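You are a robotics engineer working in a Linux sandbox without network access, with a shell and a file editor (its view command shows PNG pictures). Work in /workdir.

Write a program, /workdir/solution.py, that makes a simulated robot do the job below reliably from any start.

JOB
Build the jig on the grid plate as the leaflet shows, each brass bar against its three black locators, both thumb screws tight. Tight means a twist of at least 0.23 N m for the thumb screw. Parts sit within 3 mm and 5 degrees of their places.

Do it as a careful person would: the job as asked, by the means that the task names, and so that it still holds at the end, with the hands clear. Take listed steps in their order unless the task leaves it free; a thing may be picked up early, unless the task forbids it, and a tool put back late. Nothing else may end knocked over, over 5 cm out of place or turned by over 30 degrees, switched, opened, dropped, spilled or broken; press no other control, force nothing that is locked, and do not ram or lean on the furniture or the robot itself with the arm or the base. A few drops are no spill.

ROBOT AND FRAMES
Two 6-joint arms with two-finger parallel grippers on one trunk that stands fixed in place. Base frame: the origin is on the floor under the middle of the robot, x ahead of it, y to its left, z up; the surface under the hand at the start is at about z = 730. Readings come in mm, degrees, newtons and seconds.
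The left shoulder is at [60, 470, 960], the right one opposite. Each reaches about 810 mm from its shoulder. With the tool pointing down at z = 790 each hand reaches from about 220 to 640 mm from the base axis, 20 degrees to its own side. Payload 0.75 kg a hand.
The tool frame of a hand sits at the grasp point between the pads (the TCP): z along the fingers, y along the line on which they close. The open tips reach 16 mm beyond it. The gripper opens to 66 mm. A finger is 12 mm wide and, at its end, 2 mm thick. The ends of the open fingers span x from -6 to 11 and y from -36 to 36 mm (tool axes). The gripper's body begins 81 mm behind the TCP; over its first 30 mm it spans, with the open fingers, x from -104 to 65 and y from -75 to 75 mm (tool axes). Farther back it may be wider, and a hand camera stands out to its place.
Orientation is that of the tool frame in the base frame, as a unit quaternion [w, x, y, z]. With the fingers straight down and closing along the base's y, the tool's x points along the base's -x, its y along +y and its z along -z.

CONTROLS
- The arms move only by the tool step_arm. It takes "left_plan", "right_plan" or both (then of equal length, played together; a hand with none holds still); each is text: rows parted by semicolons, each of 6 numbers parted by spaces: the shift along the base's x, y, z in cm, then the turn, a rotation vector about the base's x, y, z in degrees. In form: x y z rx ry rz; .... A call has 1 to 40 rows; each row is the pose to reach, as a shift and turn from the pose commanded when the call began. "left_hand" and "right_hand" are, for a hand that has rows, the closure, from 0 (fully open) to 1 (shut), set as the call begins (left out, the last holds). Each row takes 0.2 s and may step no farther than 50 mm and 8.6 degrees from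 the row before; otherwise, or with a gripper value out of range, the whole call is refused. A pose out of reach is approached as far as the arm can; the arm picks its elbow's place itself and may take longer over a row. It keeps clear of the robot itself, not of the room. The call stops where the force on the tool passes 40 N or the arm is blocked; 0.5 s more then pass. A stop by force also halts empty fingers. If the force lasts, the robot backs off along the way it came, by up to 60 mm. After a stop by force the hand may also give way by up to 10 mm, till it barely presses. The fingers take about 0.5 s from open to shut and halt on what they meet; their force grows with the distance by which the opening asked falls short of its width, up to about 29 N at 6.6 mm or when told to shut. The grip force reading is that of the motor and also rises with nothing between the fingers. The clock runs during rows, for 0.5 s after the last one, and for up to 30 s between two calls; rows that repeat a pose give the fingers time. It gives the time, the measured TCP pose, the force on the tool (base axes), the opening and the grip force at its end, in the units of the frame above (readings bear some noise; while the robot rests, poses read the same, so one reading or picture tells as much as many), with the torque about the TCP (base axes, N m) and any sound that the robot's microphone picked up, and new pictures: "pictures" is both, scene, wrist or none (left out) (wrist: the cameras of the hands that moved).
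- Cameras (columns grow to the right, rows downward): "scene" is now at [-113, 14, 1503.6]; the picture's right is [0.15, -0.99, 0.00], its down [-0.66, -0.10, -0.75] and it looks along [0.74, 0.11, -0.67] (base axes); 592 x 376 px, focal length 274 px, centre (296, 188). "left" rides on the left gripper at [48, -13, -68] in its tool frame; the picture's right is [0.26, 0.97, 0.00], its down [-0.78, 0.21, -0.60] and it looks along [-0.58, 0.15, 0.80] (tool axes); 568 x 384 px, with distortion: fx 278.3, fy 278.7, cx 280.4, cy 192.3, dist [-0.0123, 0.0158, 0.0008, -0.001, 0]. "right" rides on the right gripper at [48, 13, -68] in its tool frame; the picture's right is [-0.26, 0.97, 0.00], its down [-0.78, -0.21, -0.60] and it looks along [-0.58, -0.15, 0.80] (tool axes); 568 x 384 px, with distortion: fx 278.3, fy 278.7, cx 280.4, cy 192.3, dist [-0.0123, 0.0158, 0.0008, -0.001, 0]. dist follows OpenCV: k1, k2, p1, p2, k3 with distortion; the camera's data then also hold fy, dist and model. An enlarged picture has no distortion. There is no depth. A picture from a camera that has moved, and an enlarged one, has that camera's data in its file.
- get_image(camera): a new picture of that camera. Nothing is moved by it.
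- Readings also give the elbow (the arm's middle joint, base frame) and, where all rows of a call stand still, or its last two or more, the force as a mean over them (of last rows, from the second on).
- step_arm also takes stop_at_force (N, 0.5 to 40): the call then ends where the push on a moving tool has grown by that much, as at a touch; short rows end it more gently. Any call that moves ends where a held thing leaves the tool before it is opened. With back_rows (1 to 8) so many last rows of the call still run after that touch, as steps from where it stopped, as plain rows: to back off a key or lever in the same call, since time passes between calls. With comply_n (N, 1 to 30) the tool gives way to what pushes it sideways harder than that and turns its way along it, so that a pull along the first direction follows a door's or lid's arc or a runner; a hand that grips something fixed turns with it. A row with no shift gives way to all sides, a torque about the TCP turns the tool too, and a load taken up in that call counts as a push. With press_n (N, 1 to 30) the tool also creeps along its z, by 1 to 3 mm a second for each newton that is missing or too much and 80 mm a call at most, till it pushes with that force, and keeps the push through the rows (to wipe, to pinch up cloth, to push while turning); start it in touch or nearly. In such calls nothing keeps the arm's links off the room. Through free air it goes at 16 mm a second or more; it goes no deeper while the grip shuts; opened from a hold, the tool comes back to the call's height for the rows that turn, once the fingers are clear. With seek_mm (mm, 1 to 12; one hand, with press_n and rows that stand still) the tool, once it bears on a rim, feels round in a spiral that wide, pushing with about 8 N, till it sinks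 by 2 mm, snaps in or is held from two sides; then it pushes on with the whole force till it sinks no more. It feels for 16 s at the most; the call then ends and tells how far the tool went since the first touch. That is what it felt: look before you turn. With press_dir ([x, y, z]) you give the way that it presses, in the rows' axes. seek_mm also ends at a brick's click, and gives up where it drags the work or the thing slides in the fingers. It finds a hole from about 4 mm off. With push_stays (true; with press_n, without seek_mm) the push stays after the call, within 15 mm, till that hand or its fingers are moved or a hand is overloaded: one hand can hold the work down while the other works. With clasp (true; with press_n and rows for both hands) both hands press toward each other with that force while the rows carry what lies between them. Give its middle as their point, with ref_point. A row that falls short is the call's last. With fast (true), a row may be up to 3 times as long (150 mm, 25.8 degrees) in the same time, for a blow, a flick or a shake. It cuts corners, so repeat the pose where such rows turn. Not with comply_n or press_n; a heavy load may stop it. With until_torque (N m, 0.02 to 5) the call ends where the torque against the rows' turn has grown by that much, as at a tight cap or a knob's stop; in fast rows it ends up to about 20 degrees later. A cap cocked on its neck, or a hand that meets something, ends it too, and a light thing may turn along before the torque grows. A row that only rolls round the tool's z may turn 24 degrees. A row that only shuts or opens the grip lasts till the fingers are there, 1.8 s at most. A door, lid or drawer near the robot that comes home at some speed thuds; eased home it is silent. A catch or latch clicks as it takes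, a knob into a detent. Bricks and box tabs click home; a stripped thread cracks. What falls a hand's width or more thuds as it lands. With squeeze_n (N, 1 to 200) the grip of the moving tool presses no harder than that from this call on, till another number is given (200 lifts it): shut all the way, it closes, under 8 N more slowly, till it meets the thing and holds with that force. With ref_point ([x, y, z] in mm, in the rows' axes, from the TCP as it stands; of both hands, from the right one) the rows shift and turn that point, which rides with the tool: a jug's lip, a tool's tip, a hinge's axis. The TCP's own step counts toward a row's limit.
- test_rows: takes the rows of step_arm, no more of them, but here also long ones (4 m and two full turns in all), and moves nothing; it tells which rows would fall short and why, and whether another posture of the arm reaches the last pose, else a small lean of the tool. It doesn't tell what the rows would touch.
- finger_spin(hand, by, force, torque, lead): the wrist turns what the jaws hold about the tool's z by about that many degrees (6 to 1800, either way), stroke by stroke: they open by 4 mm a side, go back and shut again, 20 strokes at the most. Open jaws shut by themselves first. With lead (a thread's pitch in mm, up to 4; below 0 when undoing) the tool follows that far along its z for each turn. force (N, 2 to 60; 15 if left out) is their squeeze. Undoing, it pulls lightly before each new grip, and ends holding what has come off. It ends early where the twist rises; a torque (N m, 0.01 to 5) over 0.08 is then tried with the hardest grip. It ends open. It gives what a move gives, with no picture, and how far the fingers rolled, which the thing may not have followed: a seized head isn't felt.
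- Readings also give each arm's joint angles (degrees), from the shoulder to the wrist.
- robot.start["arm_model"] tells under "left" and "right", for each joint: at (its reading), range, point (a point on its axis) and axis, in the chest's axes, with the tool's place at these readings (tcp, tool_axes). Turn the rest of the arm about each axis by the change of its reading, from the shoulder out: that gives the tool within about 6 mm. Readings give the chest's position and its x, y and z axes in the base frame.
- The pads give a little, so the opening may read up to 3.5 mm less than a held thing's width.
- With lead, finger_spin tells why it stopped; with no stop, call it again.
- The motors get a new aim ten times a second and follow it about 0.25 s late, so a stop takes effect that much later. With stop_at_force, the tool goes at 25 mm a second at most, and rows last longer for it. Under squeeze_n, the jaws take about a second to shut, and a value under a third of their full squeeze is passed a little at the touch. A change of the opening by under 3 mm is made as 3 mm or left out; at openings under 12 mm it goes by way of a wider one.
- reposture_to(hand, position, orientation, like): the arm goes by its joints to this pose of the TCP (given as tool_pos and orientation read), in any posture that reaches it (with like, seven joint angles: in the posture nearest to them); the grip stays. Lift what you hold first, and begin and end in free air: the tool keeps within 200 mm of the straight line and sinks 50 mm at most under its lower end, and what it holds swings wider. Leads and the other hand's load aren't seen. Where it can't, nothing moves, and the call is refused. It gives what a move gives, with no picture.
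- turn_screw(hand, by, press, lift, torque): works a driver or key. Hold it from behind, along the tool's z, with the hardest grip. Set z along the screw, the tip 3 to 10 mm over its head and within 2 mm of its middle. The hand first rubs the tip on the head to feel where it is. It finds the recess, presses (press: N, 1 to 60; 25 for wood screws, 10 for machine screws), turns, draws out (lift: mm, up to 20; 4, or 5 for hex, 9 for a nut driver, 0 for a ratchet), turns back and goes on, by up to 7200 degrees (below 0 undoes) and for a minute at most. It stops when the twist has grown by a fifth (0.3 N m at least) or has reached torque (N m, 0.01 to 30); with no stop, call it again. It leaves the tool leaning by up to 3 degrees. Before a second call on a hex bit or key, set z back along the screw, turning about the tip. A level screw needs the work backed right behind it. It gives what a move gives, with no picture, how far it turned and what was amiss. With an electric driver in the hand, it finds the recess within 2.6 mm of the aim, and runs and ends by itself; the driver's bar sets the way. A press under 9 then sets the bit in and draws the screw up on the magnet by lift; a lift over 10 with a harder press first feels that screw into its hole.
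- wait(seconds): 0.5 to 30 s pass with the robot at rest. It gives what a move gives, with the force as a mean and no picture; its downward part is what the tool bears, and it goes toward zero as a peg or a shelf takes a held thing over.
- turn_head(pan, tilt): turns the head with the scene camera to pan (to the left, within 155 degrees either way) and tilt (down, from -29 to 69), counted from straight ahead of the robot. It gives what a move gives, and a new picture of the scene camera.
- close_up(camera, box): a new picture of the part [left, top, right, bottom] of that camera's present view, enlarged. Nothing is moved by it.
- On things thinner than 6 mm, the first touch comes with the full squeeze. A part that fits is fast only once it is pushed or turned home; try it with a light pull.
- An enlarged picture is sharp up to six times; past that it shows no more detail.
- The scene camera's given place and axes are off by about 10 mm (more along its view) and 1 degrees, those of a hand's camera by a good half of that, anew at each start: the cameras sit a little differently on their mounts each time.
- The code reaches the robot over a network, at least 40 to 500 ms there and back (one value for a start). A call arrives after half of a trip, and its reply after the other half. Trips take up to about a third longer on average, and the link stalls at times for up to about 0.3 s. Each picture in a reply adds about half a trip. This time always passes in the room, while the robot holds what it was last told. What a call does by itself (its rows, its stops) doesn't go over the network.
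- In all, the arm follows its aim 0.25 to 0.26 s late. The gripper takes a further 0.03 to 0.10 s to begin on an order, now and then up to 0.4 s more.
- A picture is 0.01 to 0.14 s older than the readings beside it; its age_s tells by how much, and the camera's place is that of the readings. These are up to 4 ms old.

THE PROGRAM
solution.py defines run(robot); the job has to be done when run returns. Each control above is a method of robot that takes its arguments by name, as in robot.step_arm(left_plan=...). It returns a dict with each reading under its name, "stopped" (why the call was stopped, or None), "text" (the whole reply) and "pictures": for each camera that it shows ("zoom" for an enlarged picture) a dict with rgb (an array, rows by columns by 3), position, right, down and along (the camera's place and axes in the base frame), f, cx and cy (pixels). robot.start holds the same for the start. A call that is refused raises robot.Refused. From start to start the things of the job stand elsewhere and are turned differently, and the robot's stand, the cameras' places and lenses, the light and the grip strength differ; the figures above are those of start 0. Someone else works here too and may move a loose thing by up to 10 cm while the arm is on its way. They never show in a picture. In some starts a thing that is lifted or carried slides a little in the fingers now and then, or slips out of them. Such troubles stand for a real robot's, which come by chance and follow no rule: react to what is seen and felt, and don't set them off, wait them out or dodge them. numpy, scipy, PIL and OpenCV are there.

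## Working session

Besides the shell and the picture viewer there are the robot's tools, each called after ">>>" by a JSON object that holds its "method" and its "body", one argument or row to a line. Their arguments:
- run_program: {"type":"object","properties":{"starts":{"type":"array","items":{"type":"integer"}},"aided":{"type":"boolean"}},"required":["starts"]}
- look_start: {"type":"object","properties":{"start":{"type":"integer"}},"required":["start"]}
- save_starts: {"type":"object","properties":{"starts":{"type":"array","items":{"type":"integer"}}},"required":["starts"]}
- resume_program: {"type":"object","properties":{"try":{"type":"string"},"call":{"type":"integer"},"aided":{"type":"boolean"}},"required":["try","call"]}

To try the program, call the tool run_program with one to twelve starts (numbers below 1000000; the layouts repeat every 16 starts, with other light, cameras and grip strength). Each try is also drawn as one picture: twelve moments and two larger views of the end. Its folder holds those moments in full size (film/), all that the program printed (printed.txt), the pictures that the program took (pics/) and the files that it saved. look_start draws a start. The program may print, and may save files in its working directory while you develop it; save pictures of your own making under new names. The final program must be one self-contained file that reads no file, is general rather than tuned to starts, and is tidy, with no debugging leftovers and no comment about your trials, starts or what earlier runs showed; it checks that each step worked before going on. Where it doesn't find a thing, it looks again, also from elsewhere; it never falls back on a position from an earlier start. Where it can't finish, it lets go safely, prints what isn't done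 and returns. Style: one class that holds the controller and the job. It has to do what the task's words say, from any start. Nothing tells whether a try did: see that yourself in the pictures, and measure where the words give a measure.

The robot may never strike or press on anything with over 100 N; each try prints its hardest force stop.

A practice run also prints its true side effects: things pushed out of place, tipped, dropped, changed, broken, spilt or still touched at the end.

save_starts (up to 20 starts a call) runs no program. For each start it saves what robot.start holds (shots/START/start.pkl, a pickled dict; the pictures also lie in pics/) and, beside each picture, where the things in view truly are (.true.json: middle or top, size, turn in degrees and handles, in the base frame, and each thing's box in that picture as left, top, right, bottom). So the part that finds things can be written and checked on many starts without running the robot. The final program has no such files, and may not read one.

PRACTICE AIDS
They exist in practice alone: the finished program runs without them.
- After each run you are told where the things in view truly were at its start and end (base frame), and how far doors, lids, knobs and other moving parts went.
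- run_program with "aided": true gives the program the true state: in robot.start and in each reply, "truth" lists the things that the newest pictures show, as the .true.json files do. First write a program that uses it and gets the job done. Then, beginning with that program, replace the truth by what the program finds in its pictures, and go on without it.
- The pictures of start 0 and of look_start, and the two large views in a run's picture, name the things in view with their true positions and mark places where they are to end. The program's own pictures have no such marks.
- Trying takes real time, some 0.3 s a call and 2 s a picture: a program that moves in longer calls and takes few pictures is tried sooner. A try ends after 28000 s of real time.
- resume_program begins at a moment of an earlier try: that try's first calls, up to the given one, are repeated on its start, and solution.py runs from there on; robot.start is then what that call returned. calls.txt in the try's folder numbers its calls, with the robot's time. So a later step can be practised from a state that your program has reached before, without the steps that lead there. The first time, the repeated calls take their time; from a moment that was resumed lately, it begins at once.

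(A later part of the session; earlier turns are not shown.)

```bash
cd /workdir; cat src/n_plan.py src/q_main.py
```

```text
    # ------------------------------------------------------------ planning

    def obstacles(self, *but):
        """Everything that the hand must keep clear of."""
        return [(FIXTURES, ORIGIN), self.deck] + [(part.kind.pieces, part.pose) for part in self.parts
                                                  if not any(part is other for other in but)]

    def reach_cost(self, arm, tools, hover, stay, slack=0.0):
        """How awkward these tool poses and the ones above them are; infinite where out of reach."""
        low, high = (self.joints_for(arm, shifted(tools, rise * Z)) for rise in (0, hover))
        room = np.minimum(self.joint_room(arm, low), self.joint_room(arm, high))
        cost = 2.5 * ramp(room, 19 * DEG, 0) ** 2 + 4 * ramp(room, 5 * DEG, 0)
        cost += stay * ramp(abs(high - arm.q).max(-1), 0, 40 * DEG)
        if arm.barred:
            cost += 8 * ramp(abs(low[..., None, :3] - np.array(arm.barred)[:, :3]).max(-1).min(-1), 9 * DEG, 4 * DEG)
        return np.where((room > max(2 - slack, 0.7) * DEG) & (abs(high - low).max(-1) < 40 * DEG), cost, np.inf)

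    def rate_holds(self, arm, kind, pose, holds, obstacles, stay=0.0, slack=0.0):
        """For each hold on a part in this pose: its cost, the best tool pose for it and the opening."""
        tools = pose @ spins(kind) @ holds[:, None]
        cost, opening = 12 * tools[..., 2, 1] ** 2, np.zeros(tools.shape[:2])
        cost[(tools[..., 2, 2] > 0.04 * slack - 0.4) | (cost > 4 + slack)] = np.inf
        if kind is SCREW:  # from a flat hand the camera sees neither its tip nor its lean
            cost += 12 * ramp(-tools[..., 2, 2], np.cos(46 * DEG), np.cos(56 * DEG))
        free = np.isfinite(cost)
        cost[free] += self.reach_cost(arm, tools[free], kind.hover, stay, slack)
        free = np.isfinite(cost)
        if free.any():
            gap = distance(carry(tools[free], HAND_BODY), obstacles, 16.0).min(1)
            cost[free] += np.where(gap > 3 - slack, (1 - gap / 16) ** 2 * 4, np.inf)
            free = np.isfinite(cost)
        if free.any():
            width, plays = span(kind, holds[0]), np.array([18, 12, 7])
            gaps = [distance(carry(tools[free], finger_points(width + play)), obstacles, 5.0).min(1)
                    for play in (*plays, 0)]
            gaps = np.minimum(gaps[:-1], gaps[-1])
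            costs = np.where(gaps > 0.3 - slack, (1 - gaps / 5) ** 2 * 3, np.inf) + np.array([[0], [0.3], [1.5]])
            cost[free] += costs.min(0)
            opening[free] = width + plays[costs.argmin(0)]
        best = np.arange(len(holds)), cost.argmin(1)
        return Record(cost=cost[best], tool=tools[best], opening=opening[best])

    def free_spots(self, part):
        """Places on the table before the board with room to put the part down, left, middle and right."""
        spots = np.transpose(mesh(np.arange(-230, -139, 15), np.arange(-390, 391, 15), [TABLE_TOP]))
        room = distance(spots + 6 * Z, [(FIXTURES[1:], ORIGIN)] + self.obstacles(part)[1:], 75.0)
        return [spots[np.argmax(room - 0.1 * length(spots[:, :2] - [-160, y]))] for y in (-260, 0, 260)]

    def plan_move(self, part, goal, rests, stay=0.0, slack=0.0):
        """The first hold of the cheapest way to bring the part to the goal, putting it down between if need be.

        The places for that are rated once and kept in the dict rests.
        """
        kind, side, obstacles = part.kind, upper_side(part), self.obstacles(part)
        holds, weakness = grips(kind.name, side)

        def rated(place, stay, slack):
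            place.rates = [self.rate_holds(arm, kind, place.pose, holds, obstacles, stay, slack) for arm in self.arms]
            return place

        places = [rated(Record(pose=part.pose), stay, slack), rated(goal, 0, slack)]
        if not any(np.isfinite(rate.cost).any() for rate in places[0].rates):
            return None
        for detour in (False, True):
            if detour:
                if side not in rests:
                    rests[side] = [rated(rest, 0, 1 if side else -0.8) for spot in self.free_spots(part)
                                   for rest in resting_poses(kind, spot, side)]
                places += [rest for rest in rests[side] if not lies_at(part, rest.pose, 30, 15 * DEG)]
            costs = np.array([[rate.cost for rate in place.rates] for place in places])
            moves = (costs[:, None] + costs + weakness).reshape(len(places), len(places), -1)
            legs = moves.min(2) + [0, 0, *(3 + place.risk for place in places[2:])]
            onward = dijkstra(np.where(np.isfinite(legs), legs + 0.01, 0).T, indices=1)
            if side:
                onward[2:] = 0
            first = 1 + np.argmin((legs[0] + onward)[1:])
            total = legs[0, first] + onward[first]
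            if total < (np.inf if detour else 9 + stay):
                which, hold = divmod(moves[0, first].argmin(), len(holds))
                rate = places[0].rates[which]
                return Record(arm=self.arms[which], cost=total, tool=rate.tool[hold], opening=rate.opening[hold],
                              goal=places[first])
        return None

    def plan_turn(self, part, stay=0.0, slack=0.0):
        """A hold askew to a long part that lies out of reach: shutting the jaws turns it to where it can be taken."""
        if part.kind.is_round:
            return None
        kind, obstacles, plans = part.kind, self.obstacles(part), []
        holds, weakness = grips(kind.name, upper_side(part))
        places = carry(holds, [PINCH])[:, 0, 0].round()
        angles = np.outer([-1, 1], [15, 25, 33, 40, 45, 50, 55]).ravel() * DEG
        for angle, place in zip(*mesh(angles, np.intersect1d(places, [-32, -24, -12, 0, 12, 24, 32]))):
            about = frame(origin=kind.middle + place * X)
            turned = nudged(part.pose @ about, np.r_[0, 0, 0, angle * Z]) @ inverse(about)
            central, pivot = abs(places) == abs(place), (part.pose @ about)[:3, 3]
            crowded = ramp(distance(carry(turned, kind.skin) + 3 * Z, obstacles).min(), 2, -10)
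            overrun = ramp(abs(place) + 40 * abs(np.sin(angle)) - kind.skin[:, 0].max(), -8, 8)
            for arm in self.arms:
                rate = self.rate_holds(arm, kind, turned, holds[central], obstacles, stay, slack)
                fingers = carry(rate.tool, finger_points(66))
                gap = distance(fingers, obstacles, 6.0).min(1)
                straddle = distance(fingers, [(kind.pieces, part.pose)], 6.0).min(1)
                cost = rate.cost + weakness[central] + 8 * crowded + 4 * overrun + 3 * ramp(straddle, 6, 0) ** 2
                cost[(gap < 0.3) | (straddle < 1.5) | (length(carry(rate.tool, [PINCH])[:, 0] - pivot) > 20)] = np.inf
                plans.append(Record(arm=arm, cost=cost.min(), tool=rate.tool[cost.argmin()], opening=66, goal=None,
                                    turned=turned))
        plan = min(plans, key=lambda plan: plan.cost)
        return plan if np.isfinite(plan.cost) else None

    def plan_nudge(self, slot):
        """A hold, anywhere along the long part in this slot, by which to slide it; the tool's pose is the last one."""
        kind = slot.kind
        tilt, place = mesh(np.arange(10, 56, 5) * DEG, np.linspace(-1, 1, 19) * (kind.skin[:, 0].max() - 4))
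        holds = pointing(np.outer(place, X) + (kind.high - 1) * Z, 0, tilt) @ frame(origin=-PINCH)
        for slack in (0, 1.5, 3):
            rates = [self.rate_holds(arm, kind, slot.pose, holds, self.obstacles(slot.part), 0, slack)
                     for arm in self.arms]
            costs = np.array([rate.cost + (place / 30) ** 2 for rate in rates])
            which, hold = divmod(costs.argmin(), len(holds))
            if np.isfinite(costs[which, hold]):
                return self.arms[which], rates[which].tool[hold], rates[which].opening[hold]
        raise Failed("no hand can shift the %s" % kind.name)

    def vantage(self, spot, bearing):
        """An arm and a posture in which its camera looks down on the spot, a little from that bearing."""
        azimuths, tilts = mesh(np.arange(0, 360, 15) * DEG, np.arange(-48, 49, 8) * DEG)
        tools = pointing(spot, azimuths, tilts) @ frame(origin=(42, 0, -125))
        gaps = distance(carry(tools, np.vstack([HAND_BODY, finger_points(66)])), self.obstacles()).min(1)
        costs = [8 * length(unit((tools @ arm.lens)[:, :3, 3] - spot) - spin(2, bearing) @ spin(1, 15 * DEG) @ Z)
                 + self.reach_cost(arm, tools, 0, 1) + np.where(gaps > 20, 0, np.inf) for arm in self.arms]
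        which, best = divmod(np.argmin(costs), len(tools))
        if not np.isfinite(costs[which][best]):
            return None, None
        return self.arms[which], self.joints_for(self.arms[which], tools[best])

    def clear_way(self, arm, goal, rises):
        """The lowest way to a posture that keeps the hand and its load clear, and a pace for it."""
        points = np.vstack([HAND_BODY, finger_points(arm.opening)]
                           + ([carry(arm.held.in_hand, arm.held.kind.skin)] if arm.held else []))
        obstacles, ways = self.obstacles(arm.held), []
        for rise, tuck in zip(*mesh(rises, [0, 12])):
            lift = np.array([0, -rise - tuck, 1.5 * tuck, 0, 0, 0]) * DEG
            way = [np.minimum(q + lift, JOINT_HIGH) for q in (arm.q, goal)] * bool(rise) + [goal]
            tools = self.tool_at(arm, np.vstack([np.linspace(a, b, 14) for a, b in zip([arm.q] + way, way)]))
            gaps = distance(carry(tools, points), obstacles).min(1)
            ends = np.minimum(*(gaps[k] + 0.15 * length(tools[:, :3, 3] - tools[k, :3, 3]) for k in (0, -1)))
            ways.append(((gaps - np.minimum(ends - 3, 22)).min(), way))
            if ways[-1][0] >= 0:
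                return way, 0.6 if arm.held else 1.0
        return max(ways, key=itemgetter(0))[1], 0.6

    def travel(self, arm, goal, **options):
        """Goes to a posture with the other arm out of the way; after a stop, once more, higher and slower."""
        for other in self.arms:
            if other is not arm and abs(other.q - self.PARK).max() > 8 * DEG:
                self.travel(other, self.PARK)
        try:
            self.swing(arm, *self.clear_way(arm, goal, [0, 4, 8, 13, 20]), **options)
        except Blocked as trouble:
            print(trouble)
            self.swing(arm, self.clear_way(arm, goal, [8, 13, 20])[0], 0.4, **options)

    # ------------------------------------------------------------ the job

    def slots(self):
        return [slot for step in self.steps for slot in step]

    def is_booked(self, part):
        return any(slot.part is part for slot in self.slots())

    def loose_parts(self, kind):
        return [part for part in self.parts if part.kind is kind and not self.is_booked(part)]

    def park(self):
        for arm in self.arms:
            if abs(arm.q - self.PARK).max() > 8 * DEG:
                self.travel(arm, self.PARK)

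    def slots_over(self, slot):
        """The filled slots of the same station that lie higher."""
        return [other for other in self.slots()
                if other.part and other.pose[2, 3] > slot.pose[2, 3] and other.pose[1, 3] * slot.pose[1, 3] > 0]

    def is_missing(self, slot, view):
        """Fits the slot's part to the view; says whether it ought to show there and doesn't. A peg is checked once."""
        part, view = slot.part, Record(**{**vars(view), "blockers": self.obstacles(slot.part)})
        if slot.confirmed or len(outline(view, part.kind.pieces, part.pose)[0]) < 15:
            return False
        start, spread = (part.pose, [1, 1, 1, 0.01, 0.01, 1]) if part.kind.is_round else (
            slot.pose, [9, 9, 0.3, 0.01, 0.01, 1])
        pose, support = fit_shape(part.kind.drawn, start, view, lambda pose: twist_to(pose, start) / spread)
        if support < 0.4 or length(pose[:3, 3] - start[:3, 3]) > catchment(part.kind)[0]:
            return True
        if not part.kind.is_round:
            part.pose = pose
        slot.confirmed = part.kind.is_round and part.kind is not SCREW
        return False

    def survey(self):
        """With the scene camera, checks the parts that are in their slots and finds the others anew."""
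        self.park()
        view = self.scene_view(np.transpose(mesh([-260, 230], [-560, 560], [TABLE_TOP, 20])))
        self.follow_plate(view)
        earlier, self.parts = self.parts, [slot.part for slot in self.slots() if slot.part]
        doubted = [slot for slot in self.slots() if slot.part and self.is_missing(slot, view)]
        self.parts = [slot.part for slot in self.slots() if slot.part and all(slot is not other for other in doubted)]
        view.blockers = [body for body in self.obstacles() if body is not self.deck]
        wanted = [(kind, kind.count - sum(part.kind is kind for part in self.parts)) for kind in KINDS]
        self.parts += find_parts(view, [entry for entry in wanted if entry[1]], self.parts, view.blockers, earlier)
        for slot in doubted:
            empty = sum(other.kind is slot.kind and not other.part for other in self.slots())
            if len(self.loose_parts(slot.kind)) > empty:
                slot.part, slot.done, slot.failures = None, False, slot.failures + 1
            else:
                self.parts.append(slot.part)
        for part in self.parts:
            self.book(part)
        for slot in self.slots():
            if slot.part and not slot.kind.is_round:
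                slot.done = lies_at(slot.part, slot.pose, *leeway(slot))

    def book(self, part):
        """Books the part into a slot if it sits there; a screw may still stand high."""
        for slot in self.slots():
            seat = shifted(slot.pose, np.clip(part.pose[2, 3] - slot.pose[2, 3], 0, 7 * (part.kind is SCREW)) * Z)
            if slot.kind is part.kind and not slot.part and lies_at(part, seat, *catchment(part.kind)):
                slot.part, slot.done = part, part.kind is not SCREW
                if part.kind.is_round:
                    part.pose = seat
        return self.is_booked(part)

    def choose_part(self, slot):
        """A loose part for the slot, first of all one that lies on the plate; a doubtful one gets a closer look."""
        parts, side, bearing = self.loose_parts(slot.kind), np.sign(slot.pose[1, 3]), 2.4 * slot.failures
        if not parts:
            return self.seek(slot.kind, np.array([0, 350 * side, BOARD_TOP]), bearing)
        parts.sort(key=lambda part: np.inf if (abs(part.pose[:2, 3]) < [90, 150]).all() else part.pose[1, 3] * side)
        part = parts[-1 - slot.failures // 3 % len(parts)]
        if part.fill > 0.4 and part.support > 0.52 + (1 if part.kind.is_round else 0.12) * slot.failures:
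            return part
        self.parts = [other for other in self.parts if other is not part]
        return self.seek(slot.kind, carry(part.pose, [part.kind.middle])[0], bearing)

    def fill(self, slot):
        """Brings a part into the slot, and tightens it if it is a screw."""
        self.strictness = 1.0 if slot.failures < 3 else 0.6
        if slot.part and not slot.kind.is_round:
            self.correct(slot)
        if not slot.part:
            part = self.choose_part(slot)
            try:
                if not (part.kind.is_round and self.book(part)):
                    self.bring(part, slot)
                    self.book(part)
            except Crowded:
                self.make_room(part)
                raise
            if not slot.part:
                raise Failed("the %s does not sit in its place" % part.kind.name)
        if slot.kind is SCREW:
            if not self.tighten(slot):
                self.restart_screw(slot)
                raise Failed("the thumb screw did not draw in")
            slot.done = True

    def correct(self, slot):
        """Unclamps and nudges a long part that is a little off; where that doesn't help, it is to be laid anew."""
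        print("the %s is a little off its place" % slot.kind.name)
        slot.failures += 1
        load = self.slots_over(slot)
        if slot.failures % 3 == 0 and not load:
            slot.part = None
            return
        for other in load:
            if other.kind is SCREW and other.part.pose[2, 3] < other.pose[2, 3] + 2:
                self.loosen(other)
        self.nudge(slot)

    def bring(self, part, slot):
        """Takes the part to the slot, turning it or handing it over by way of the table where need be."""
        finish = {BAR.name: self.lay_bar, STRAP.name: self.put_down, SCREW.name: self.start_screw}
        rests = {}
        for _ in range(6):
            plan = self.approach(part, slot, rests)
            if part.kind.is_round and self.book(part):
                return
            self.grip(plan, part)
            if plan.goal is None:
                part.pose = plan.turned
                self.draw_nearer(plan.arm, part)
                self.withdraw(plan.arm, part, 66)
            else:
                self.lift(plan.arm, part)
                leave = finish.get(part.kind.name, self.seat_peg) if plan.goal is slot else self.put_down
                leave(plan.arm, plan.goal)
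                part.stance, part.support = plan.goal.stance, 1.0
            if plan.goal is slot and part.kind is SCREW:
                return
            self.inspect(plan.arm, part)
            if plan.goal is slot:
                return
        raise Failed("the %s can't be turned the right way" % part.kind.name)

    def recover(self):
        """Empties both hands and takes them out of the way."""
        for arm in self.arms:
            for attempt in range(4):
                try:
                    if arm.held or abs(arm.q - self.PARK).max() > 8 * DEG:
                        self.clear(arm)
                        self.travel(arm, self.PARK)
                    break
                except MISHAPS as trouble:
                    print("while clearing the hand:", trouble)

    def next_slot(self):
        """The leaflet's first step that is not done, and the slot in it to work on; None when all are done."""
        return next(((number, min((slot for slot in step if not slot.done), key=lambda slot: slot.failures // 2))
                     for number, step in enumerate(self.steps) if not all(slot.done for slot in step)), (None, None))

    def build(self):
        """Fills the slots in the leaflet's order, and looks at everything anew after each step and each mishap."""
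        while True:
            self.survey()
            step, slot = self.next_slot()
            if slot is None:
                return
            if slot.failures >= 12:
                raise Failed("gave up on a %s" % slot.kind.name)
            try:
                while self.next_slot()[0] == step:
                    slot = self.next_slot()[1]
                    self.fill(slot)
            except MISHAPS as trouble:
                print(trouble)
                slot.failures += 1
                self.recover()

    def get_ready(self):
        """Clears the view, finds the plate and calibrates both arms on it."""
        for arm in self.arms:
            self.swing(arm, [self.PARK])
        self.find_plate()
        for arm in self.arms:
            self.calibrate(arm)

    def do_job(self):
        """Builds the jig; where that can't be finished, lets go and prints what is left."""
        try:
            self.get_ready()
            self.build()
        except MISHAPS as trouble:
            print("stopped:", trouble)
            self.recover()
        for slot in self.slots():
            if not slot.done:
                print("not done: %s at (%.0f, %.0f) on the plate" % (slot.kind.name, *slot.pose[:2, 3]))


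def run(robot):
    JigBuilder(robot).do_job()
```

```bash
cd /workdir; cat src/o_actions.py
```

```text
    # ------------------------------------------------------------ handling

    def settle(self, arm, goal, within, point=PINCH, tries=4):
        """Corrects till a point that rides with the tool is over its place; says whether it got there."""
        for left in range(tries, -1, -1):
            miss = carry(self.tool(arm), [point])[0] - carry(goal, [point])[0]
            if length(miss * [1, 1, 0.5]) < within:
                return True
            if left:
                self.follow(arm, [self.joints_for(arm, goal)], hold=2)
        return False

    def set_jaws(self, arm, opening, rows=5, **options):
        return self.send(arm, [arm.aim] * rows, opening, **options)

    def look_at(self, arm, part, view):
        """Finds the part anew in a hand camera's view."""
        supports = self.obstacles(part)
        view.blockers = view.blockers + supports
        middle = carry(part.pose, [part.kind.middle])[0]
        coarse = weigh_colours(crop(view, middle, part.kind.radius + 45), {piece.colour for piece in part.kind.pieces})
        for slot in self.slots():
            if slot.kind is part.kind and slot.part and slot.part is not part:
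                take_out(slot.part, coarse)
        return locate(part.kind, view, coarse, project(coarse, middle).round(), supports, 20, [part])[0]

    def look_in_hand(self, arm, view):
        """Fits the held part to the view; returns how well it is borne out."""
        part, tool = arm.held, self.tool(arm)
        along = 2 if part.kind.is_round else 0
        expected = part.in_hand
        ray = unit(carry(tool @ expected, [part.kind.middle])[0] - view.pose[:3, 3])
        view.blockers = view.blockers + self.obstacles(part)

        def prior(pose):
            local = inverse(tool) @ pose
            middle = carry(local, [part.kind.middle])[0]
            drift = twist_to(pose, start) / ([5] * 3 + [10 * DEG] * 3)
            deeper = carry(pose - start, [part.kind.middle])[0] @ ray
            return np.r_[middle[1] / 0.7, local[1, along] / (2 * DEG), drift, deeper / 2]

        best, usual = (0.0, tool @ expected), len(outline(view, part.kind.drawn, tool @ expected)[0])
        for drop, pivot in [(0, 0), (2, 0), (6, 0), (0, 15), (0, -15), (12, 0), (-6, 0), (6, 20), (6, -20),
                            (0, 35), (0, -35), (0, 60), (0, -60), (0, 85), (0, -85)]:
            start = shifted(tool @ frame(spin(1, pivot * DEG), PINCH) @ frame(origin=-PINCH) @ expected, -drop * Z)
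            for reaches in ((14, 9, 6, 4, 3, 2), (5, 4, 3, 2)):
                pose, support = fit_shape(part.kind.drawn, start, view, prior, reaches)
                support *= min(len(outline(view, part.kind.drawn, pose)[0]) / (usual + 1), 1) ** 0.5
                best = max(best, (support - 0.01 * min(abs(drop) + abs(pivot), 10), pose), key=itemgetter(0))
            if best[0] > 0.5:
                break
        part.in_hand = inverse(tool) @ best[1]
        return best[0]

    def inspect(self, arm, part):
        """Corrects the part's pose by the newest picture of the hand's camera."""
        seen = self.look_at(arm, part, self.hand_view(arm))
        if seen.support < (0.35 * self.strictness if seen.fill > 0.15 else 0.6):
            raise Failed("the %s is not where it was" % part.kind.name)
        vars(part).update(vars(seen))

    def seek(self, kind, near, bearing):
        """Searches the work area with the hands' cameras for one more part of this kind, starting near a point."""
        spots = np.transpose(mesh([-190, -30, 120], np.arange(-480, 481, 160), [BOARD_TOP]))
        spots, hunches = [near, *spots[np.argsort(length(spots - near))]], 4
        while spots:
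            spot = spots.pop(0)
            arm, posture = self.vantage(spot, bearing)
            if arm:
                self.travel(arm, posture, hold=2, opening=66, pictures="wrist")
                view = self.hand_view(arm)
                view.blockers += self.obstacles()
                for part in find_parts(view, [(kind, 1)], self.parts, self.obstacles()):
                    part = self.look_at(arm, part, self.hand_view(arm))
                    middle = carry(part.pose, [kind.middle])[0]
                    if length(middle - spot) > 55 and hunches:
                        spots, hunches = [middle, *spots], hunches - 1
                    elif part.fill > 0.25 and part.support > 0.42 * self.strictness:
                        self.parts.append(part)
                        return part
        raise Failed("no loose %s is seen" % kind.name)

    def grips_as(self, arm, part):
        hold = inverse(part.in_hand) if part is arm.held else inverse(part.pose) @ self.tool(arm)
        return -4.5 < arm.opening - span(part.kind, hold) < 1.5

    def check_held(self, arm):
        """Makes sure, by the newest reading and picture, that the part is in the hand, and how it sits."""
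        if not self.grips_as(arm, arm.held) or self.look_in_hand(arm, self.hand_view(arm)) < 0.3 * self.strictness:
            raise Failed("the %s is not held well" % arm.held.kind.name)

    def stand_off(self, arm, tool, part):
        """A clear pose over the tool's from which the hand's camera has the whole part in view."""
        backs, rises = mesh(np.array([1, 0.5, 0]) * part.kind.radius, [30, 45, 65])
        poses = shifted(tool, np.outer(rises, Z) - np.outer(backs, (tool @ arm.lens)[:3, 2]))
        gaps = distance(carry(poses, np.vstack([HAND_BODY, finger_points(66)])), self.obstacles()).min(1)
        room = self.joint_room(arm, self.joints_for(arm, poses)) / DEG
        return poses[np.argmax(np.minimum(gaps, 12) + 3 * np.minimum(room, 4) + backs / 25 - rises / 20)]

    def approach(self, part, slot, rests):
        """Brings a hand to where it sees the part, and plans its hold from there."""
        last = None
        for _ in range(5):
            stay = 4 * (last is not None)
            for slack in (0, 1.5, 3.5):
                plan = self.plan_move(part, slot, rests, stay, slack) or self.plan_turn(part, stay, slack)
                if plan:
                    break
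            else:
                raise Crowded("no hand can take the %s" % part.kind.name)
            arm = plan.arm
            posture = self.joints_for(arm, self.stand_off(arm, plan.tool, part))
            if arm is last and abs(posture - arm.q).max() < 20 * DEG:
                return plan
            self.travel(arm, posture, hold=2, opening=min(plan.opening + 14, 66), pictures="wrist")
            self.inspect(arm, part)
            last = arm
        raise Failed("the %s is not seen clearly" % part.kind.name)

    def grip(self, plan, part):
        """Lowers the open fingers round the part and shuts them."""
        arm, above = plan.arm, shifted(plan.tool, 22 * Z)
        level = shifted(plan.tool, max(self.tool(arm)[2, 3] - plan.tool[2, 3] - 10, 23) * Z)
        self.glide(arm, level, above, hold=2, opening=plan.opening)
        self.settle(arm, above, 1.5)
        self.glide(arm, plan.tool, pace=0.25, hold=2)
        if not self.settle(arm, plan.tool, 1.3, tries=2) and length(twist_to(plan.tool, self.tool(arm))[:3]) > 4:
            raise Failed("the fingers did not get round the %s" % part.kind.name)
        self.set_jaws(arm, 0)

    def draw_nearer(self, arm, part):
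        """If the jaws have the part, slides it toward the arm's shoulder as far as there is room."""
        tool, moves = self.tool(arm), np.outer(np.arange(0, 41, 5), unit((arm.mount - part.pose)[:3, 3] * [1, 1, 0]))
        points = np.vstack([carry(part.pose, part.kind.skin), carry(tool, np.vstack([HAND_BODY, finger_points(66)]))])
        gaps = distance(points + 7 * Z + moves[:, None], self.obstacles(part)).min(1)
        move = moves[np.cumprod(gaps > min(gaps[0], 7) - 1).sum() - 1]
        if self.grips_as(arm, part):
            self.glide(arm, shifted(tool, move + Z), pace=0.25, hold=1)
            part.pose = shifted(part.pose, move)

    def lift(self, arm, part):
        """Takes up the gripped part and makes sure that it came along."""
        if not self.grips_as(arm, part):
            raise Failed("the fingers missed the %s" % part.kind.name)
        arm.held, part.in_hand = part, inverse(self.tool(arm)) @ part.pose
        self.glide(arm, shifted(self.tool(arm), part.kind.hover * Z), hold=2, pictures="wrist")
        self.check_held(arm)

    def hold_for(self, arm, goal, stay=0.0):
        """The tool pose and the opening with which to leave the held part at the goal."""
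        part = arm.held
        holds, obstacles = inverse(part.in_hand)[None], self.obstacles(part)
        for slack in (2.5, 4.5):
            rate = self.rate_holds(arm, part.kind, goal.pose, holds, obstacles, stay, slack)
            if np.isfinite(rate.cost[0]):
                return rate.tool[0], rate.opening[0]
        raise Failed("the %s can't be put down as it is held" % part.kind.name)

    def hover_over(self, arm, goal, look=True):
        """Brings the held part over the goal and looks at both; returns what hold_for gives then."""
        above = shifted(self.hold_for(arm, goal)[0], arm.held.kind.hover * Z)
        self.travel(arm, self.joints_for(arm, above), hold=2, pictures="wrist")
        if look:
            self.add_sighting(arm, self.hand_view(arm))
            self.check_held(arm)
        return self.hold_for(arm, goal, stay=4)

    def held_pose(self, arm):
        return self.tool(arm) @ arm.held.in_hand

    def release(self, arm, opening, back=0):
        arm.held.pose, part, arm.held = self.held_pose(arm), arm.held, None
        self.withdraw(arm, part, opening, back)

    def withdraw(self, arm, part, opening, back=0):
        """Opens the jaws, draws the hand back by so much, lifts it off the part and takes a picture of that."""
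        self.set_jaws(arm, opening, rows=3)
        if back:
            self.glide(arm, self.tool(arm) @ frame(origin=-back * Z))
        tool = self.tool(arm)
        away = self.stand_off(arm, tool, part)
        self.glide(arm, shifted(tool, max(away[2, 3] - tool[2, 3] - 10, 23) * Z), away, hold=2, pictures="wrist")

    def enter(self, arm, pose, mouth):
        """Lowers the held part, turned as in that pose, till its tip is in the hole with that mouth.

        It feels for the hole mostly along the camera's ray, which is the way in which the picture tells least,
        and returns how far from its expected place it found it.
        """
        part = arm.held
        inward = unit((arm.mount[:3, 3] - mouth) * [1, 1, 0])
        ray = unit((mouth - (self.tool(arm) @ arm.lens)[:3, 3]) * [1, 1, 0])
        tip = part.kind.foot * Z
        for attempt, (along, across) in enumerate(self.PROBES):
            offset = along * ray + across * np.cross(Z, ray)
            tool = frame(pose[:3, :3], mouth + 0.7 * inward + offset - pose[:3, :3] @ tip) @ inverse(part.in_hand)
            self.glide(arm, shifted(tool, 3 * Z), hold=2, **({"pictures": "wrist"} if attempt % 2 else {}))
            if attempt % 2:
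                self.add_sighting(arm, self.hand_view(arm))
                self.check_held(arm)
            self.settle(arm, shifted(tool, 3 * Z), 0.7, carry(part.in_hand, [tip])[0])
            self.glide(arm, shifted(tool, -7 * Z), pace=0.2, hold=2, learn=False)
            if carry(self.held_pose(arm), [tip])[0, 2] < mouth[2] - 2:
                return offset
        raise Failed("the %s did not find its hole" % part.kind.name)

    def seat_peg(self, arm, slot):
        """Puts the pin of the held part into the slot's hole and pushes it home."""
        tool, opening = self.hover_over(arm, slot)
        self.enter(arm, tool @ arm.held.in_hand, slot.pose[:3, 3])
        for push in (3, 8, 14):
            self.glide(arm, shifted(tool, -push * Z), pace=0.2, hold=2, learn=False)
            if self.held_pose(arm)[2, 3] < 1.0:
                break
        self.glide(arm, tool, hold=1, learn=False)
        part = arm.held
        self.release(arm, opening)
        part.pose = slot.pose

    def lay_bar(self, arm, slot):
        """Sets the bar on its pads clear of the locators and slides it against them."""
        tool, opening = self.hover_over(arm, slot)
        clear = shifted(tool, [-8, 6 * np.sign(slot.pose[1, 3]), 1])
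        self.glide(arm, shifted(clear, 20 * Z), hold=2)
        self.settle(arm, shifted(clear, 20 * Z), 1.5)
        self.glide(arm, clear, pace=0.2, hold=2)
        if self.held_pose(arm)[2, 3] > slot.pose[2, 3] + 7:
            raise Failed("the brass bar does not get down to its pads")
        self.press_home(arm, tool, slot)
        self.release(arm, opening)

    def press_home(self, arm, tool, slot):
        """Slides the gripped bar to this tool pose and on, till the arm feels the locators."""
        toward, pushes = np.array([1, -np.sign(slot.pose[1, 3]), 0]), []
        for beyond in (-2, 1, 3, 4.5, 6):
            try:
                self.glide(arm, shifted(tool, beyond * toward - Z), pace=0.2, hold=1, learn=False)
            except Blocked:
                return
            pushes.append(-unit(toward) @ self.reply[arm.name + "_contact_force"])
            if pushes[-1] > pushes[0] + 11 and beyond > 1:
                return

    def nudge(self, slot):
        """Grips a long part that lies a little off its slot and slides it there."""
        part, axis = slot.part, slot.pose[:3, 0]
        arm, goal, opening = self.plan_nudge(slot)
        start = shifted(goal, (part.pose - slot.pose)[:3, 3])
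        self.travel(arm, self.joints_for(arm, shifted(start, 40 * Z)), opening=opening)
        self.grip(Record(arm=arm, tool=start, opening=opening), part)
        if not self.grips_as(arm, part):
            raise Failed("the fingers missed the %s" % part.kind.name)
        goal = shifted(goal, axis * (axis @ twist_to(self.tool(arm), start)[:3]))
        if part.kind is BAR:
            self.press_home(arm, goal, slot)
        else:
            self.glide(arm, shifted(goal, Z), pace=0.2, hold=2)
            self.settle(arm, shifted(goal, Z), 0.6)
        part.pose, slot.done = slot.pose, True
        self.withdraw(arm, part, opening)

    def put_down(self, arm, goal, look=True):
        """Lowers the held part onto the goal and lets go."""
        tool, opening = self.hover_over(arm, goal, look)
        self.glide(arm, shifted(tool, 3 * Z), hold=2)
        self.settle(arm, shifted(tool, 3 * Z), 0.7)
        self.glide(arm, shifted(tool, -1.5 * Z), pace=0.1, hold=2, learn=False)
        self.release(arm, opening, back=30 * (goal.stance == "falling"))

    def start_screw(self, arm, slot):
        """Puts the screw through the strap's hole and stands it in the mouth of the thread."""
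        strap = min((part for part in self.parts if part.kind is STRAP),
                    key=lambda part: length(part.pose[:3, 3] - slot.pose[:3, 3]))
        tool, opening = self.hover_over(arm, slot)
        view = self.hand_view(arm)
        if in_picture(view, project(view, strap.pose[:3, 3]), 25):
            self.inspect(arm, strap)
        offset = self.enter(arm, tool @ arm.held.in_hand, carry(strap.pose, [STRAP.high * Z])[0])
        tool, axis = shifted(self.hold_for(arm, slot, stay=4)[0], offset), arm.held.in_hand[:3, 2]
        self.set_jaws(arm, 0, rows=1, pictures="wrist")
        self.check_held(arm)
        if axis @ arm.held.in_hand[:3, 2] < np.cos(10 * DEG):
            raise Failed("the thumb screw gave way in the fingers")
        self.glide(arm, shifted(tool, 10 * Z), pace=0.25, hold=2)
        self.settle(arm, shifted(tool, 10 * Z), 0.7)
        self.glide(arm, shifted(tool, Z), pace=0.2, hold=2, learn=False)
        if self.held_pose(arm)[2, 3] > slot.pose[2, 3] + 9:
            raise Failed("the thumb screw does not go through the strap")
        self.release(arm, opening)

    def stroke_arc(self, arm, slot):
        """Tool poses round the screw's head when it is down, clockwise, as far as the arm can turn it."""
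        head, arcs = carry(slot.pose, [SCREW.middle])[0] + 2 * Z, []
        azimuths = heading(head - arm.mount[:3, 3]) + np.arange(90, -91, -5) * DEG
        for tilt in np.arange(12, 55, 4) * DEG:
            tools = pointing(head, azimuths, tilt) @ frame(origin=-PINCH)
            free = self.joint_room(arm, self.joints_for(arm, shifted(tools, 5 * Z))) > 6 * DEG
            free &= distance(carry(tools, HAND_BODY), self.obstacles()).min(1) > 8
            arcs += [tools[run][free[run]] for run in np.split(np.arange(len(free)), np.flatnonzero(~free))]
        return max(arcs, key=len)

    def head_offset(self, arm, slot):
        """By the newest picture, how far the head of the screw in this slot is from its final place."""
        start = frame(origin=(*slot.pose[:2, 3], slot.part.pose[2, 3]))
        pose, support = fit_shape([SCREW.drawn[0], *SCREW.drawn[-2:]], start, self.hand_view(arm),
                                  lambda pose: twist_to(pose, start) / [0.5, 0.5, 3, 0.01, 0.01, 0.01])
        if support < 0.3 * self.strictness:
            slot.part = None
            raise Failed("the thumb screw is not seen in its place")
        slot.part.pose = pose
        return pose[:3, 3] - slot.pose[:3, 3]

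    def stroke(self, arm, tools, opening, **options):
        """Sets the jaws and swings the hand through the poses; returns the clockwise twist that it then feels."""
        self.swing(arm, self.joints_for(arm, tools), wait=3, opening=opening, **options)
        return self.reply[arm.name + "_ft_torque"][2]

    def straddle(self, slot):
        """Swings open jaws round the screw's head to the end of their arc; returns arm, arc and the idle twist."""
        arm, arc = max(((arm, self.stroke_arc(arm, slot)) for arm in self.arms), key=lambda pair: len(pair[1]))
        if len(arc) < 8:
            raise Failed("no hand can turn the thumb screw")
        rest = shifted(arc[len(arc) // 2:], (slot.part.pose[2, 3] - slot.pose[2, 3]) * Z)
        self.travel(arm, self.joints_for(arm, shifted(rest[0], 35 * Z)), opening=46)
        self.glide(arm, rest[0])
        return arm, arc, self.stroke(arm, rest, 46)

    def loosen(self, slot):
        """Turns the screw back by one stroke."""
        arm, arc, _ = self.straddle(slot)
        slot.done = False
        self.stroke(arm, arc[::-1], 0, learn=False)
        self.withdraw(arm, slot.part, 46)

    def tighten(self, slot):
        """Turns the screw in, stroke by stroke, till two strokes have felt it tight; says whether it drew in."""
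        arm, arc, *idle = self.straddle(slot)
        offset, two_turns = (slot.part.pose[2, 3] - slot.pose[2, 3]) * Z, 144 // len(arc) + 1
        twists, heights = [], []
        while np.sum(twists - np.median(idle) >= 1.2 * TIGHT) < 2:
            self.stroke(arm, shifted(arc[::-1], offset), 46, hold=2, pictures="wrist")
            offset = self.head_offset(arm, slot)
            heights.append(offset[2])
            if len(heights) > two_turns and heights[-1 - two_turns] - heights[-1] < 0.6:
                break
            offset[:2] *= offset[2] < 3
            self.settle(arm, shifted(arc[0], offset), 1.5, tries=2)
            twist = self.stroke(arm, shifted(arc, offset - (3 if offset[2] > 3 else 1) * Z), 0, learn=False)
            if not self.grips_as(arm, slot.part):
                raise Failed("the fingers missed the thumb screw")
            (idle if offset[2] > 2.5 else twists).append(twist)
        self.withdraw(arm, slot.part, 46)
        if heights[-1] < 2 and max(twists, default=0) - np.median(idle) < TIGHT:
            raise Failed("the thumb screw is not tight")
        return heights[-1] < 2

    def restart_screw(self, slot):
        """Lifts a screw that has not caught its thread and stands it in the hole anew."""
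        part = slot.part
        if part.pose[2, 3] > slot.pose[2, 3] + 3.3:
            plan = self.approach(part, slot, {})
            slot.part = None
            self.grip(plan, part)
            self.lift(plan.arm, part)
            self.start_screw(plan.arm, slot)

    def set_aside(self, arm):
        """Puts the held part down on the table, as steadily as the hold allows."""
        part, places = arm.held, []
        for spot in self.free_spots(part):
            places += resting_poses(part.kind, spot, int(span(part.kind, inverse(part.in_hand)) < part.kind.width))
            for tilt in (0, 25):
                turn = (pointing(spot, heading(spot - arm.mount[:3, 3]), tilt * DEG) @ part.in_hand)[:3, :3]
                places.append(Record(pose=touching(part.kind, turn, spot + 4 * Z), stance="askew", risk=12))
        holds, obstacles = inverse(part.in_hand)[None], self.obstacles(part)
        self.put_down(arm, min(places, key=lambda place: place.risk + self.rate_holds(
            arm, part.kind, place.pose, holds, obstacles, 1, 2.5).cost[0]), look=False)

    def make_room(self, part):
        """Sets aside the loose part that lies nearest to this one, if it is close."""
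        others = [other for other in self.parts if other is not part and not self.is_booked(other)]
        gaps = [distance(carry(other.pose, other.kind.skin), [(part.kind.pieces, part.pose)]).min() for other in others]
        if min(gaps, default=np.inf) < 25:
            other = others[np.argmin(gaps)]
            plan = self.approach(other, Record(pose=other.pose), {})
            self.grip(plan, other)
            self.lift(plan.arm, other)
            self.set_aside(plan.arm)

    def clear(self, arm):
        """Gets the hand away from the work and empty, whatever it was doing."""
        if arm.held and arm.opening < 4:
            arm.held = None
        if not arm.held and arm.opening > 4:
            self.set_jaws(arm, min(arm.opening + 8, 66), rows=3)
        rise = (arm.held.kind.hover if arm.held else 45) * (self.tool(arm)[2, 3] < 90)
        if rise:
            self.glide(arm, shifted(self.tool(arm), rise * Z), hold=1)
        if arm.held:
            self.set_aside(arm)
```

```bash
cd /workdir; cat dev/d.py dev/t19.py; cat src/e_grips.py
```

```text
"""logging subclass"""
from h import *
import jig, traceback
class Counter:
    def __init__(s,r,n=0): s.r=r; s.n=n; s.start=r.start; s.Refused=r.Refused
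    def __getattr__(s,k):
        f=getattr(s.r,k)
        def g(**kw):
            s.n+=1; return f(**kw)
        return g
LOG=[None]
def log(*a):
    if LOG[0] is None: LOG[0]=open('log.txt','w')
    print(*a,file=LOG[0],flush=True)
def v3(v): return '(%s)'%' '.join('%.1f'%x for x in v)
def jpg(name,im): cv2.imwrite(name+'.jpg',im[...,::-1],[1,88])
class Enough(Exception): pass
ROWS=open('rows.txt','w') if __import__('os').path.basename(sys.argv[0])[:1]!='t' else None
class Dev(JigBuilder):
    verbose=False; limit=2000; most=11
    def tag(s): return 'c%d t%.0f'%(s.robot.n,s.reply['clock'])
    def force(s,a): return v3(s.reply[a.name+'_contact_force'])
    def look_at(s,arm,part,view):
        s.keep('look',arm,part)
        t=time.process_time(); new=super().look_at(arm,part,view)
        log('  ',s.tag(),'look',ps(new),'d',v3(new.pose[:3,3]-part.pose[:3,3]),'%.1fs'%(time.process_time()-t))
        jpg('k%04d_look'%s.robot.n,draw(view,[new])); return new
    def look_in_hand(s,arm,view):
        s.keep('hand',arm,arm.held); e=arm.held.in_hand; sup=super().look_in_hand(arm,view); t=twist_to(s.tool(arm)@arm.held.in_hand,s.tool(arm)@e)
        k=arm.held.kind; ax=2 if k.is_round else 0
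        log('  ',s.tag(),'hand s%.2f'%sup,'w%.1f'%arm.opening,v3(t[:3]),'%.1fdeg'%(np.arccos(min(1,e[:3,ax]@arm.held.in_hand[:3,ax]))/DEG))
        jpg('k%04d_hand'%s.robot.n,draw(view,[Record(kind=k,pose=s.held_pose(arm))])); return sup
    def plan_move(s,part,goal,*a,**k):
        t=time.process_time(); p=super().plan_move(part,goal,*a,**k)
        log('   plan',p and '%s c%.1f tilt%.0f az%.0f op%.0f %s'%(p.arm.name,p.cost,180-tilt(p.tool),heading(p.tool[:3,2])/DEG,p.opening,'direct' if p.goal is goal else 'via '+v3(p.goal.pose[:3,3])+p.goal.stance),'%.1fs'%(time.process_time()-t)); return p
    def plan_turn(s,part,*a):
        p=super().plan_turn(part,*a); log('   turn',p and '%s c%.1f tilt%.0f az%.0f by%.0f'%(p.arm.name,p.cost,180-tilt(p.tool),heading(p.tool[:3,2])/DEG,twist_to(p.turned,part.pose)[5]/DEG)); return p
    def head_offset(s,arm,slot):
        try: o=super().head_offset(arm,slot)
        finally: jpg('k%04d_head'%s.robot.n,draw(s.hand_view(arm),[slot.part],1))
        log('  ',s.tag(),'head',v3(o)); return o
    def stroke(s,arm,tools,opening,**k):
        t=s.reply['clock']; r=super().stroke(arm,tools,opening,**k); m=twist_to(s.tool(arm),tools[-1])
        if 'pictures' not in k: log('     ',s.tag(),'stroke n%d'%len(tools),'%.1fs'%(s.reply['clock']-t),'Tz',r,'g',s.reply[arm.name+'_gripper_force'],'F',s.force(arm),'miss',v3(m[:3]),'%.1fdeg'%(m[5]/DEG))
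        return r
    def send(s,arm,aims,*a,**k):
        if s.reply['clock']>s.limit or sum(x.failures for x in s.slots())>s.most: raise Enough()
        t=s.reply['clock']
        try: r=super().send(arm,aims,*a,**k)
        except Failed as e: log('     ',s.tag(),'STOP',str(e)[:90]); raise
        print(s.robot.n,len(aims),'%.1f'%(s.reply['clock']-t),file=ROWS)
        if not r: log('     ',s.tag(),'REACH')
        return r
    def in_place(s,slot,view):
        r=super().in_place(slot,view)
        if not r or not slot.kind.is_round: log('      in_place',r,ps(slot.part))
        return r
    def enter(s,arm,pose,mouth):
        n=s.robot.n; super().enter(arm,pose,mouth); log('  ',s.tag(),'entered after',s.robot.n-n)
    def calibrate(s,a):
        super().calibrate(a); log(s.tag(),'calibrated',a.name,len(a.sightings),a.errors.round(1))
    def glide(s,arm,*goals,**k):
        r=super().glide(arm,*goals,**k)
        if s.verbose:
            m=twist_to(s.tool(arm),goals[-1]); log('     ',s.tag(),'glide miss',v3(m[:3]),v3(m[3:]/DEG),'F',s.force(arm),'part',v3(s.held_pose(arm)[:3,3]) if arm.held else '')
        return r
    def survey(s):
        t=time.process_time(); views=[]; old=[Record(**vars(p)) for p in s.parts]; orig=s.scene_view
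        s.scene_view=lambda r:(views.append(orig(r)),views[-1])[1]
        s.keep('survey',None,None)
        try: super().survey()
        finally: del s.scene_view
        log(s.tag(),'survey %.1fs'%(time.process_time()-t),len(s.parts))
        for p in s.parts:
            if all(sl.part is not p for sl in s.slots()) and not any(o.kind is p.kind and lies_at(o,p.pose,2,.1) for o in old): log('     ',ps(p))
        jpg('k%04d_survey'%s.robot.n,draw(views[-1],s.parts,1)); v=views[-1]
        dump(Record(rgb=v.rgb.astype(np.float16),f=v.f,centre=v.centre,pose=v.pose),'v%04d.pkl'%s.robot.n)
        for sl in s.slots():
            if sl.part and not sl.kind.is_round and s.covered(sl): s.in_place(sl,v)
    def fill(s,slot):
        s.save(); log(s.tag(),'FILL',slot.kind.name,v3(slot.pose[:3,3]))
        try: return super().fill(slot)
        except Failed as e: log(s.tag(),'FAILED',e); raise
        except Enough: raise
        except Exception as e: log(s.tag(),'FAILED CRASH',traceback.format_exc()); raise
    def seek(s,kind,near,bearing):
        log('  ',s.tag(),'seek',kind.name,v3(near)); return super().seek(kind,near,bearing)
    def keep(s,what,arm,part):
        dump(({k:v for k,v in vars(s).items() if k not in('robot','view','scene','get_ready','save','scene_view','send','head_offset')},arm,part),'k%04d_%s.pkl'%(s.robot.n,what))
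    def save(s):
        dump({k:v for k,v in vars(s).items() if k not in('robot','view','send','head_offset')},'s%d.pkl'%s.robot.n)
def resume(robot,run,n,cls=Dev,f=None):
    b=load(Counter(robot,n),'%s/%s'%(run,f or 's%d.pkl'%n),cls)
    if not hasattr(b,'steps'): b.steps=leaflet_steps()
    return b
def kept(p):
    d,arm,part=undump('/workdir/runs/'+p); b=JigBuilder.__new__(JigBuilder); vars(b).update(d); return b,arm,part
def full(robot):
    b=Dev(Counter(robot))
    try: b.do_job()
    except Enough: print('ENOUGH')
    finally: fin(b)
def fin(b):
    b.save(); log(b.tag(),'END'); ROWS.flush(); print(b.tag(),'filled',sum(s.done for s in b.slots()),'failures',sum(s.failures for s in b.slots()))
def go_on(robot,run,n):
    b=resume(robot,run,n); b.get_ready=lambda:None; b.save=lambda:dump({k:v for k,v in vars(b).items() if k not in('robot','view','get_ready','save','keep','survey')},'s%d.pkl'%b.robot.n)
    try: b.do_job()
    except Enough: print('ENOUGH')
    finally: fin(b)
class Chaos(Dev):
    """practice only: lets parts go on purpose while carrying, to exercise the recovery"""
    limit=2500; most=45; armed=False
    def hover_over(s,arm,goal,look=True):
        k=arm.held.kind; n=s.drops.get(k.name,0)
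        p=.2 if k.is_round and k is not SCREW else .75*(n<3)
        s.armed=look and s.rng.random()<p
        if s.armed: s.drops[k.name]=n+1
        try: return super().hover_over(arm,goal,look)
        finally: s.armed=False
    def send(s,arm,aims,opening=None,**k):
        if s.armed and arm.held and len(aims)>6:
            s.armed=False; i=int(s.rng.integers(1,len(aims)-3)); aims=list(aims)
            super().send(arm,aims[:i]); log('  ',s.tag(),'DROP',arm.held.kind.name,v3(s.held_pose(arm)[:3,3]))
            super().send(arm,aims[i:i+3],arm.opening+7)
            return super().send(arm,aims[i+3:],0,**k)
        return super().send(arm,aims,opening,**k)
    def tighten(s,slot): s.park()
    def fill(s,slot):
        if slot.failures>7: raise Enough()
        return super().fill(slot)
def chaos(robot):
    b=Chaos(Counter(robot)); b.rng=np.random.default_rng(int(abs(robot.start['left_tool_pos'][0])*10)); b.drops={}
    try: b.do_job()
    except Enough: print('ENOUGH')
    finally: fin(b); print(b.drops)
def far_parts(robot):
    """practice only: just the long parts that need a turn, laid on the bare plate"""
    b=Dev(Counter(robot)); b.verbose=False
    for a in b.arms: b.swing(a,[b.PARK])
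    b.find_plate(); b.survey(); ready=[]
    for kind,step in ((BAR,3),(STRAP,4)):
        for slot in b.steps[step]:
            p=max(b.loose_parts(kind),key=lambda p:p.pose[1,3]*np.sign(slot.pose[1,3]),default=None)
            if p is None or p.pose[1,3]*slot.pose[1,3]<0 or b.plan_move(p,slot,{}): continue
            arm=b.arms[int(slot.pose[1,3]<0)]
            if arm.name not in ready: b.calibrate(arm); ready.append(arm.name)
            slot.pose=shifted(slot.pose,-slot.pose[2,3]*Z); b.lay_bar=b.put_down; b.save=lambda:None; b.keep=lambda *a:None
            for k in range(4):
                try: b.fill(slot); break
                except Failed as e:
                    print(e); slot.failures+=1; b.recover(); b.survey()
                    if slot.part: break
    print(b.tag())
from h import *
from scenes import PC
import os
S=pickle.load(open('scenes.pkl','rb'))
def builder(s):
    b=load(None,'015_start5/state.pkl'); d=np.r_[np.subtract((520,-20),PC[s]),0]
    for a in b.arms: a.zero=np.zeros(6); a.tip=np.eye(4); a.mount=frame(origin=a.shoulder-[*PC[s],762])
    b.deck=(b.deck[0],frame(origin=-np.r_[PC[s],762])); b.steps=leaflet_steps()
    f=f'/tmp/parts{s}.pkl'
    if not os.path.exists(f):
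        v,T=S[s]; v.blockers=[(FIXTURES,ORIGIN)]; dump(find_parts(v,[(k,k.count) for k in KINDS],[],v.blockers),f)
    b.parts=undump(f); return b
if __name__=='__main__':
  for s in map(int,sys.argv[1:]):
    b=builder(s); txt='%d:'%s; t=time.time()
    for slot in b.slots():
        c=b.loose_parts(slot.kind)
        if not c: txt+=' [MISSING %s]'%slot.kind.name; continue
        p=max(c,key=lambda p:p.pose[1,3]*np.sign(slot.pose[1,3])); rests={}; hist=''; what='%s %s t%d y%d'%(p.kind.name,p.pose[:3,3].round().astype(int),tilt(p.pose),heading(p.pose[:3,2*p.kind.is_round])/DEG)
        for k in range(6):
            plan=b.plan_move(p,slot,rests) or b.plan_turn(p) or b.plan_move(p,slot,rests,slack=1.5)
            if plan is None: hist+=' NONE'; break
            if plan.goal is slot: hist+=' %.0f'%plan.cost if hist or plan.cost>6 else ''; break
            hist+=' turn' if plan.goal is None else ' via%.0f'%plan.cost
            p.pose=plan.turned if plan.goal is None else nudged(plan.goal.pose,np.r_[2,-2,-.5,0,0,.03])
        if hist: txt+=' [%s:%s]'%(what,hist)
        p.pose=slot.pose; slot.part=p
    print(txt,'%.0fs'%(time.time()-t),flush=True)

# ---------------------------------------------------------------- holds

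PINCH = np.array([3, 0, 9.0])


def spins(kind):
    """The turns about its own z that leave a part looking the same."""
    return frame(spin(2, np.arange(0, 360, 10 if kind.is_round else 180) * DEG))


def upper_side(part):
    """By how many quarter turns a long part is rolled over."""
    return 0 if part.kind.is_round else round(np.arccos(np.clip(part.pose[2, 2], -1, 1)) / (90 * DEG))


def span(kind, hold):
    """How wide the part is between the jaws."""
    return kind.width if kind.is_round or abs(hold[2, 1]) < 0.7 else kind.high


@cache
def grips(name, side=0):
    """Poses of the tool in the frame of a part, with the PINCH point in it, and how poorly each holds."""
    kind = next(kind for kind in KINDS if kind.name == name)
    if kind.is_round:
        tilts = np.r_[np.arange(-170, -60, 10), np.arange(-60, 60, 5), np.arange(60, 181, 10)] * DEG
        tilt, place, back = mesh(tilts, np.arange(kind.high, kind.low - 1, -max(2, kind.high / 8)), [0, 2.5])
        tilt, place, back = (values[(back == 0) | (abs(np.sin(tilt)) > 0.5)] for values in (tilt, place, back))
        poses = pointing(np.outer(place, Z), 0, tilt) @ frame(origin=-PINCH - np.outer(back, Z))
        face = np.outer(np.arange(kind.low + 0.25, kind.high - 1, 0.5), Z)
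        enough, cost = 26, 2.0 * (tilt < 0) * (tilt > -70 * DEG) + ((place - kind.middle[2]) / 20) ** 2 + 0.3 * back
    else:
        upright, top = frame(spin(0, -side * 90 * DEG), kind.middle), (kind.width if side == 1 else kind.high) / 2
        tilt, place, height = mesh(np.arange(-55, 56, 5) * DEG, np.arange(-32, 33, 4), top - np.arange(0, 7, 2))
        poses = upright @ pointing(np.outer(place, X) + np.outer(height, Z), 0, tilt) @ frame(origin=-PINCH)
        face = carry(upright, np.transpose(mesh(np.arange(-35, 36), [0], np.arange(0.5 - top, top))))
        enough, cost = 130, (place / (9 if kind is BAR else 20)) ** 2 + 1.0 * (tilt < 0)
    x, _, z = np.moveaxis(carry(inverse(poses), face), -1, 0)
    on_pad = (z < 16) & (z > -4) & (abs(x - 3) < 5 + 0.2 * (16 - z))
    share = np.minimum(on_pad.sum(1) / enough, 1)
    usable = (share > 0.4) & (cost < 9)
    return poses[usable], (cost + 6 * (1 - share) ** 2)[usable]


def lies_at(part, pose, within, angle):
    """Whether the part has that pose, or one that looks the same."""
    turn = pose[:3, :3].T @ part.pose[:3, :3]
    upright = turn[2, 2] > np.cos(angle)
    aligned = part.kind.is_round or abs(turn[0, 0]) > np.cos(angle)
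    return upright and aligned and length(part.pose[:3, 3] - pose[:3, 3]) < within


def touching(kind, turn, spot):
    """The pose of a part, so turned, with its middle over the spot and its lowest point level with it."""
    return frame(turn, spot - turn @ kind.middle - ((kind.skin - kind.middle) @ turn[2]).min() * Z)


def resting_poses(kind, spot, side=0):
    """Ways to put a part down at a spot, each with the risk that it doesn't stay so.

    A long part that is rolled over is left leaning on an edge, from where it falls the right way up.
    """
    if kind.is_round:
        lean, stance = spin(1, (77 if kind is SCREW else 90) * DEG), "askew"
    else:
        lean, stance = [(np.eye(3), "level"), (spin(0, 52 * DEG), "falling"), (spin(1, 76 * DEG), "falling")][side]
    turns = [(spin(2, yaw) @ lean, stance, 1.0) for yaw in np.arange(0, 180 if stance == "level" else 360, 30) * DEG]
    if kind.is_round and kind is not SCREW:
        turns.append((np.eye(3), "level", 1.5))
    return [Record(pose=touching(kind, turn, spot), stance=stance, risk=risk) for turn, stance, risk in turns]
```

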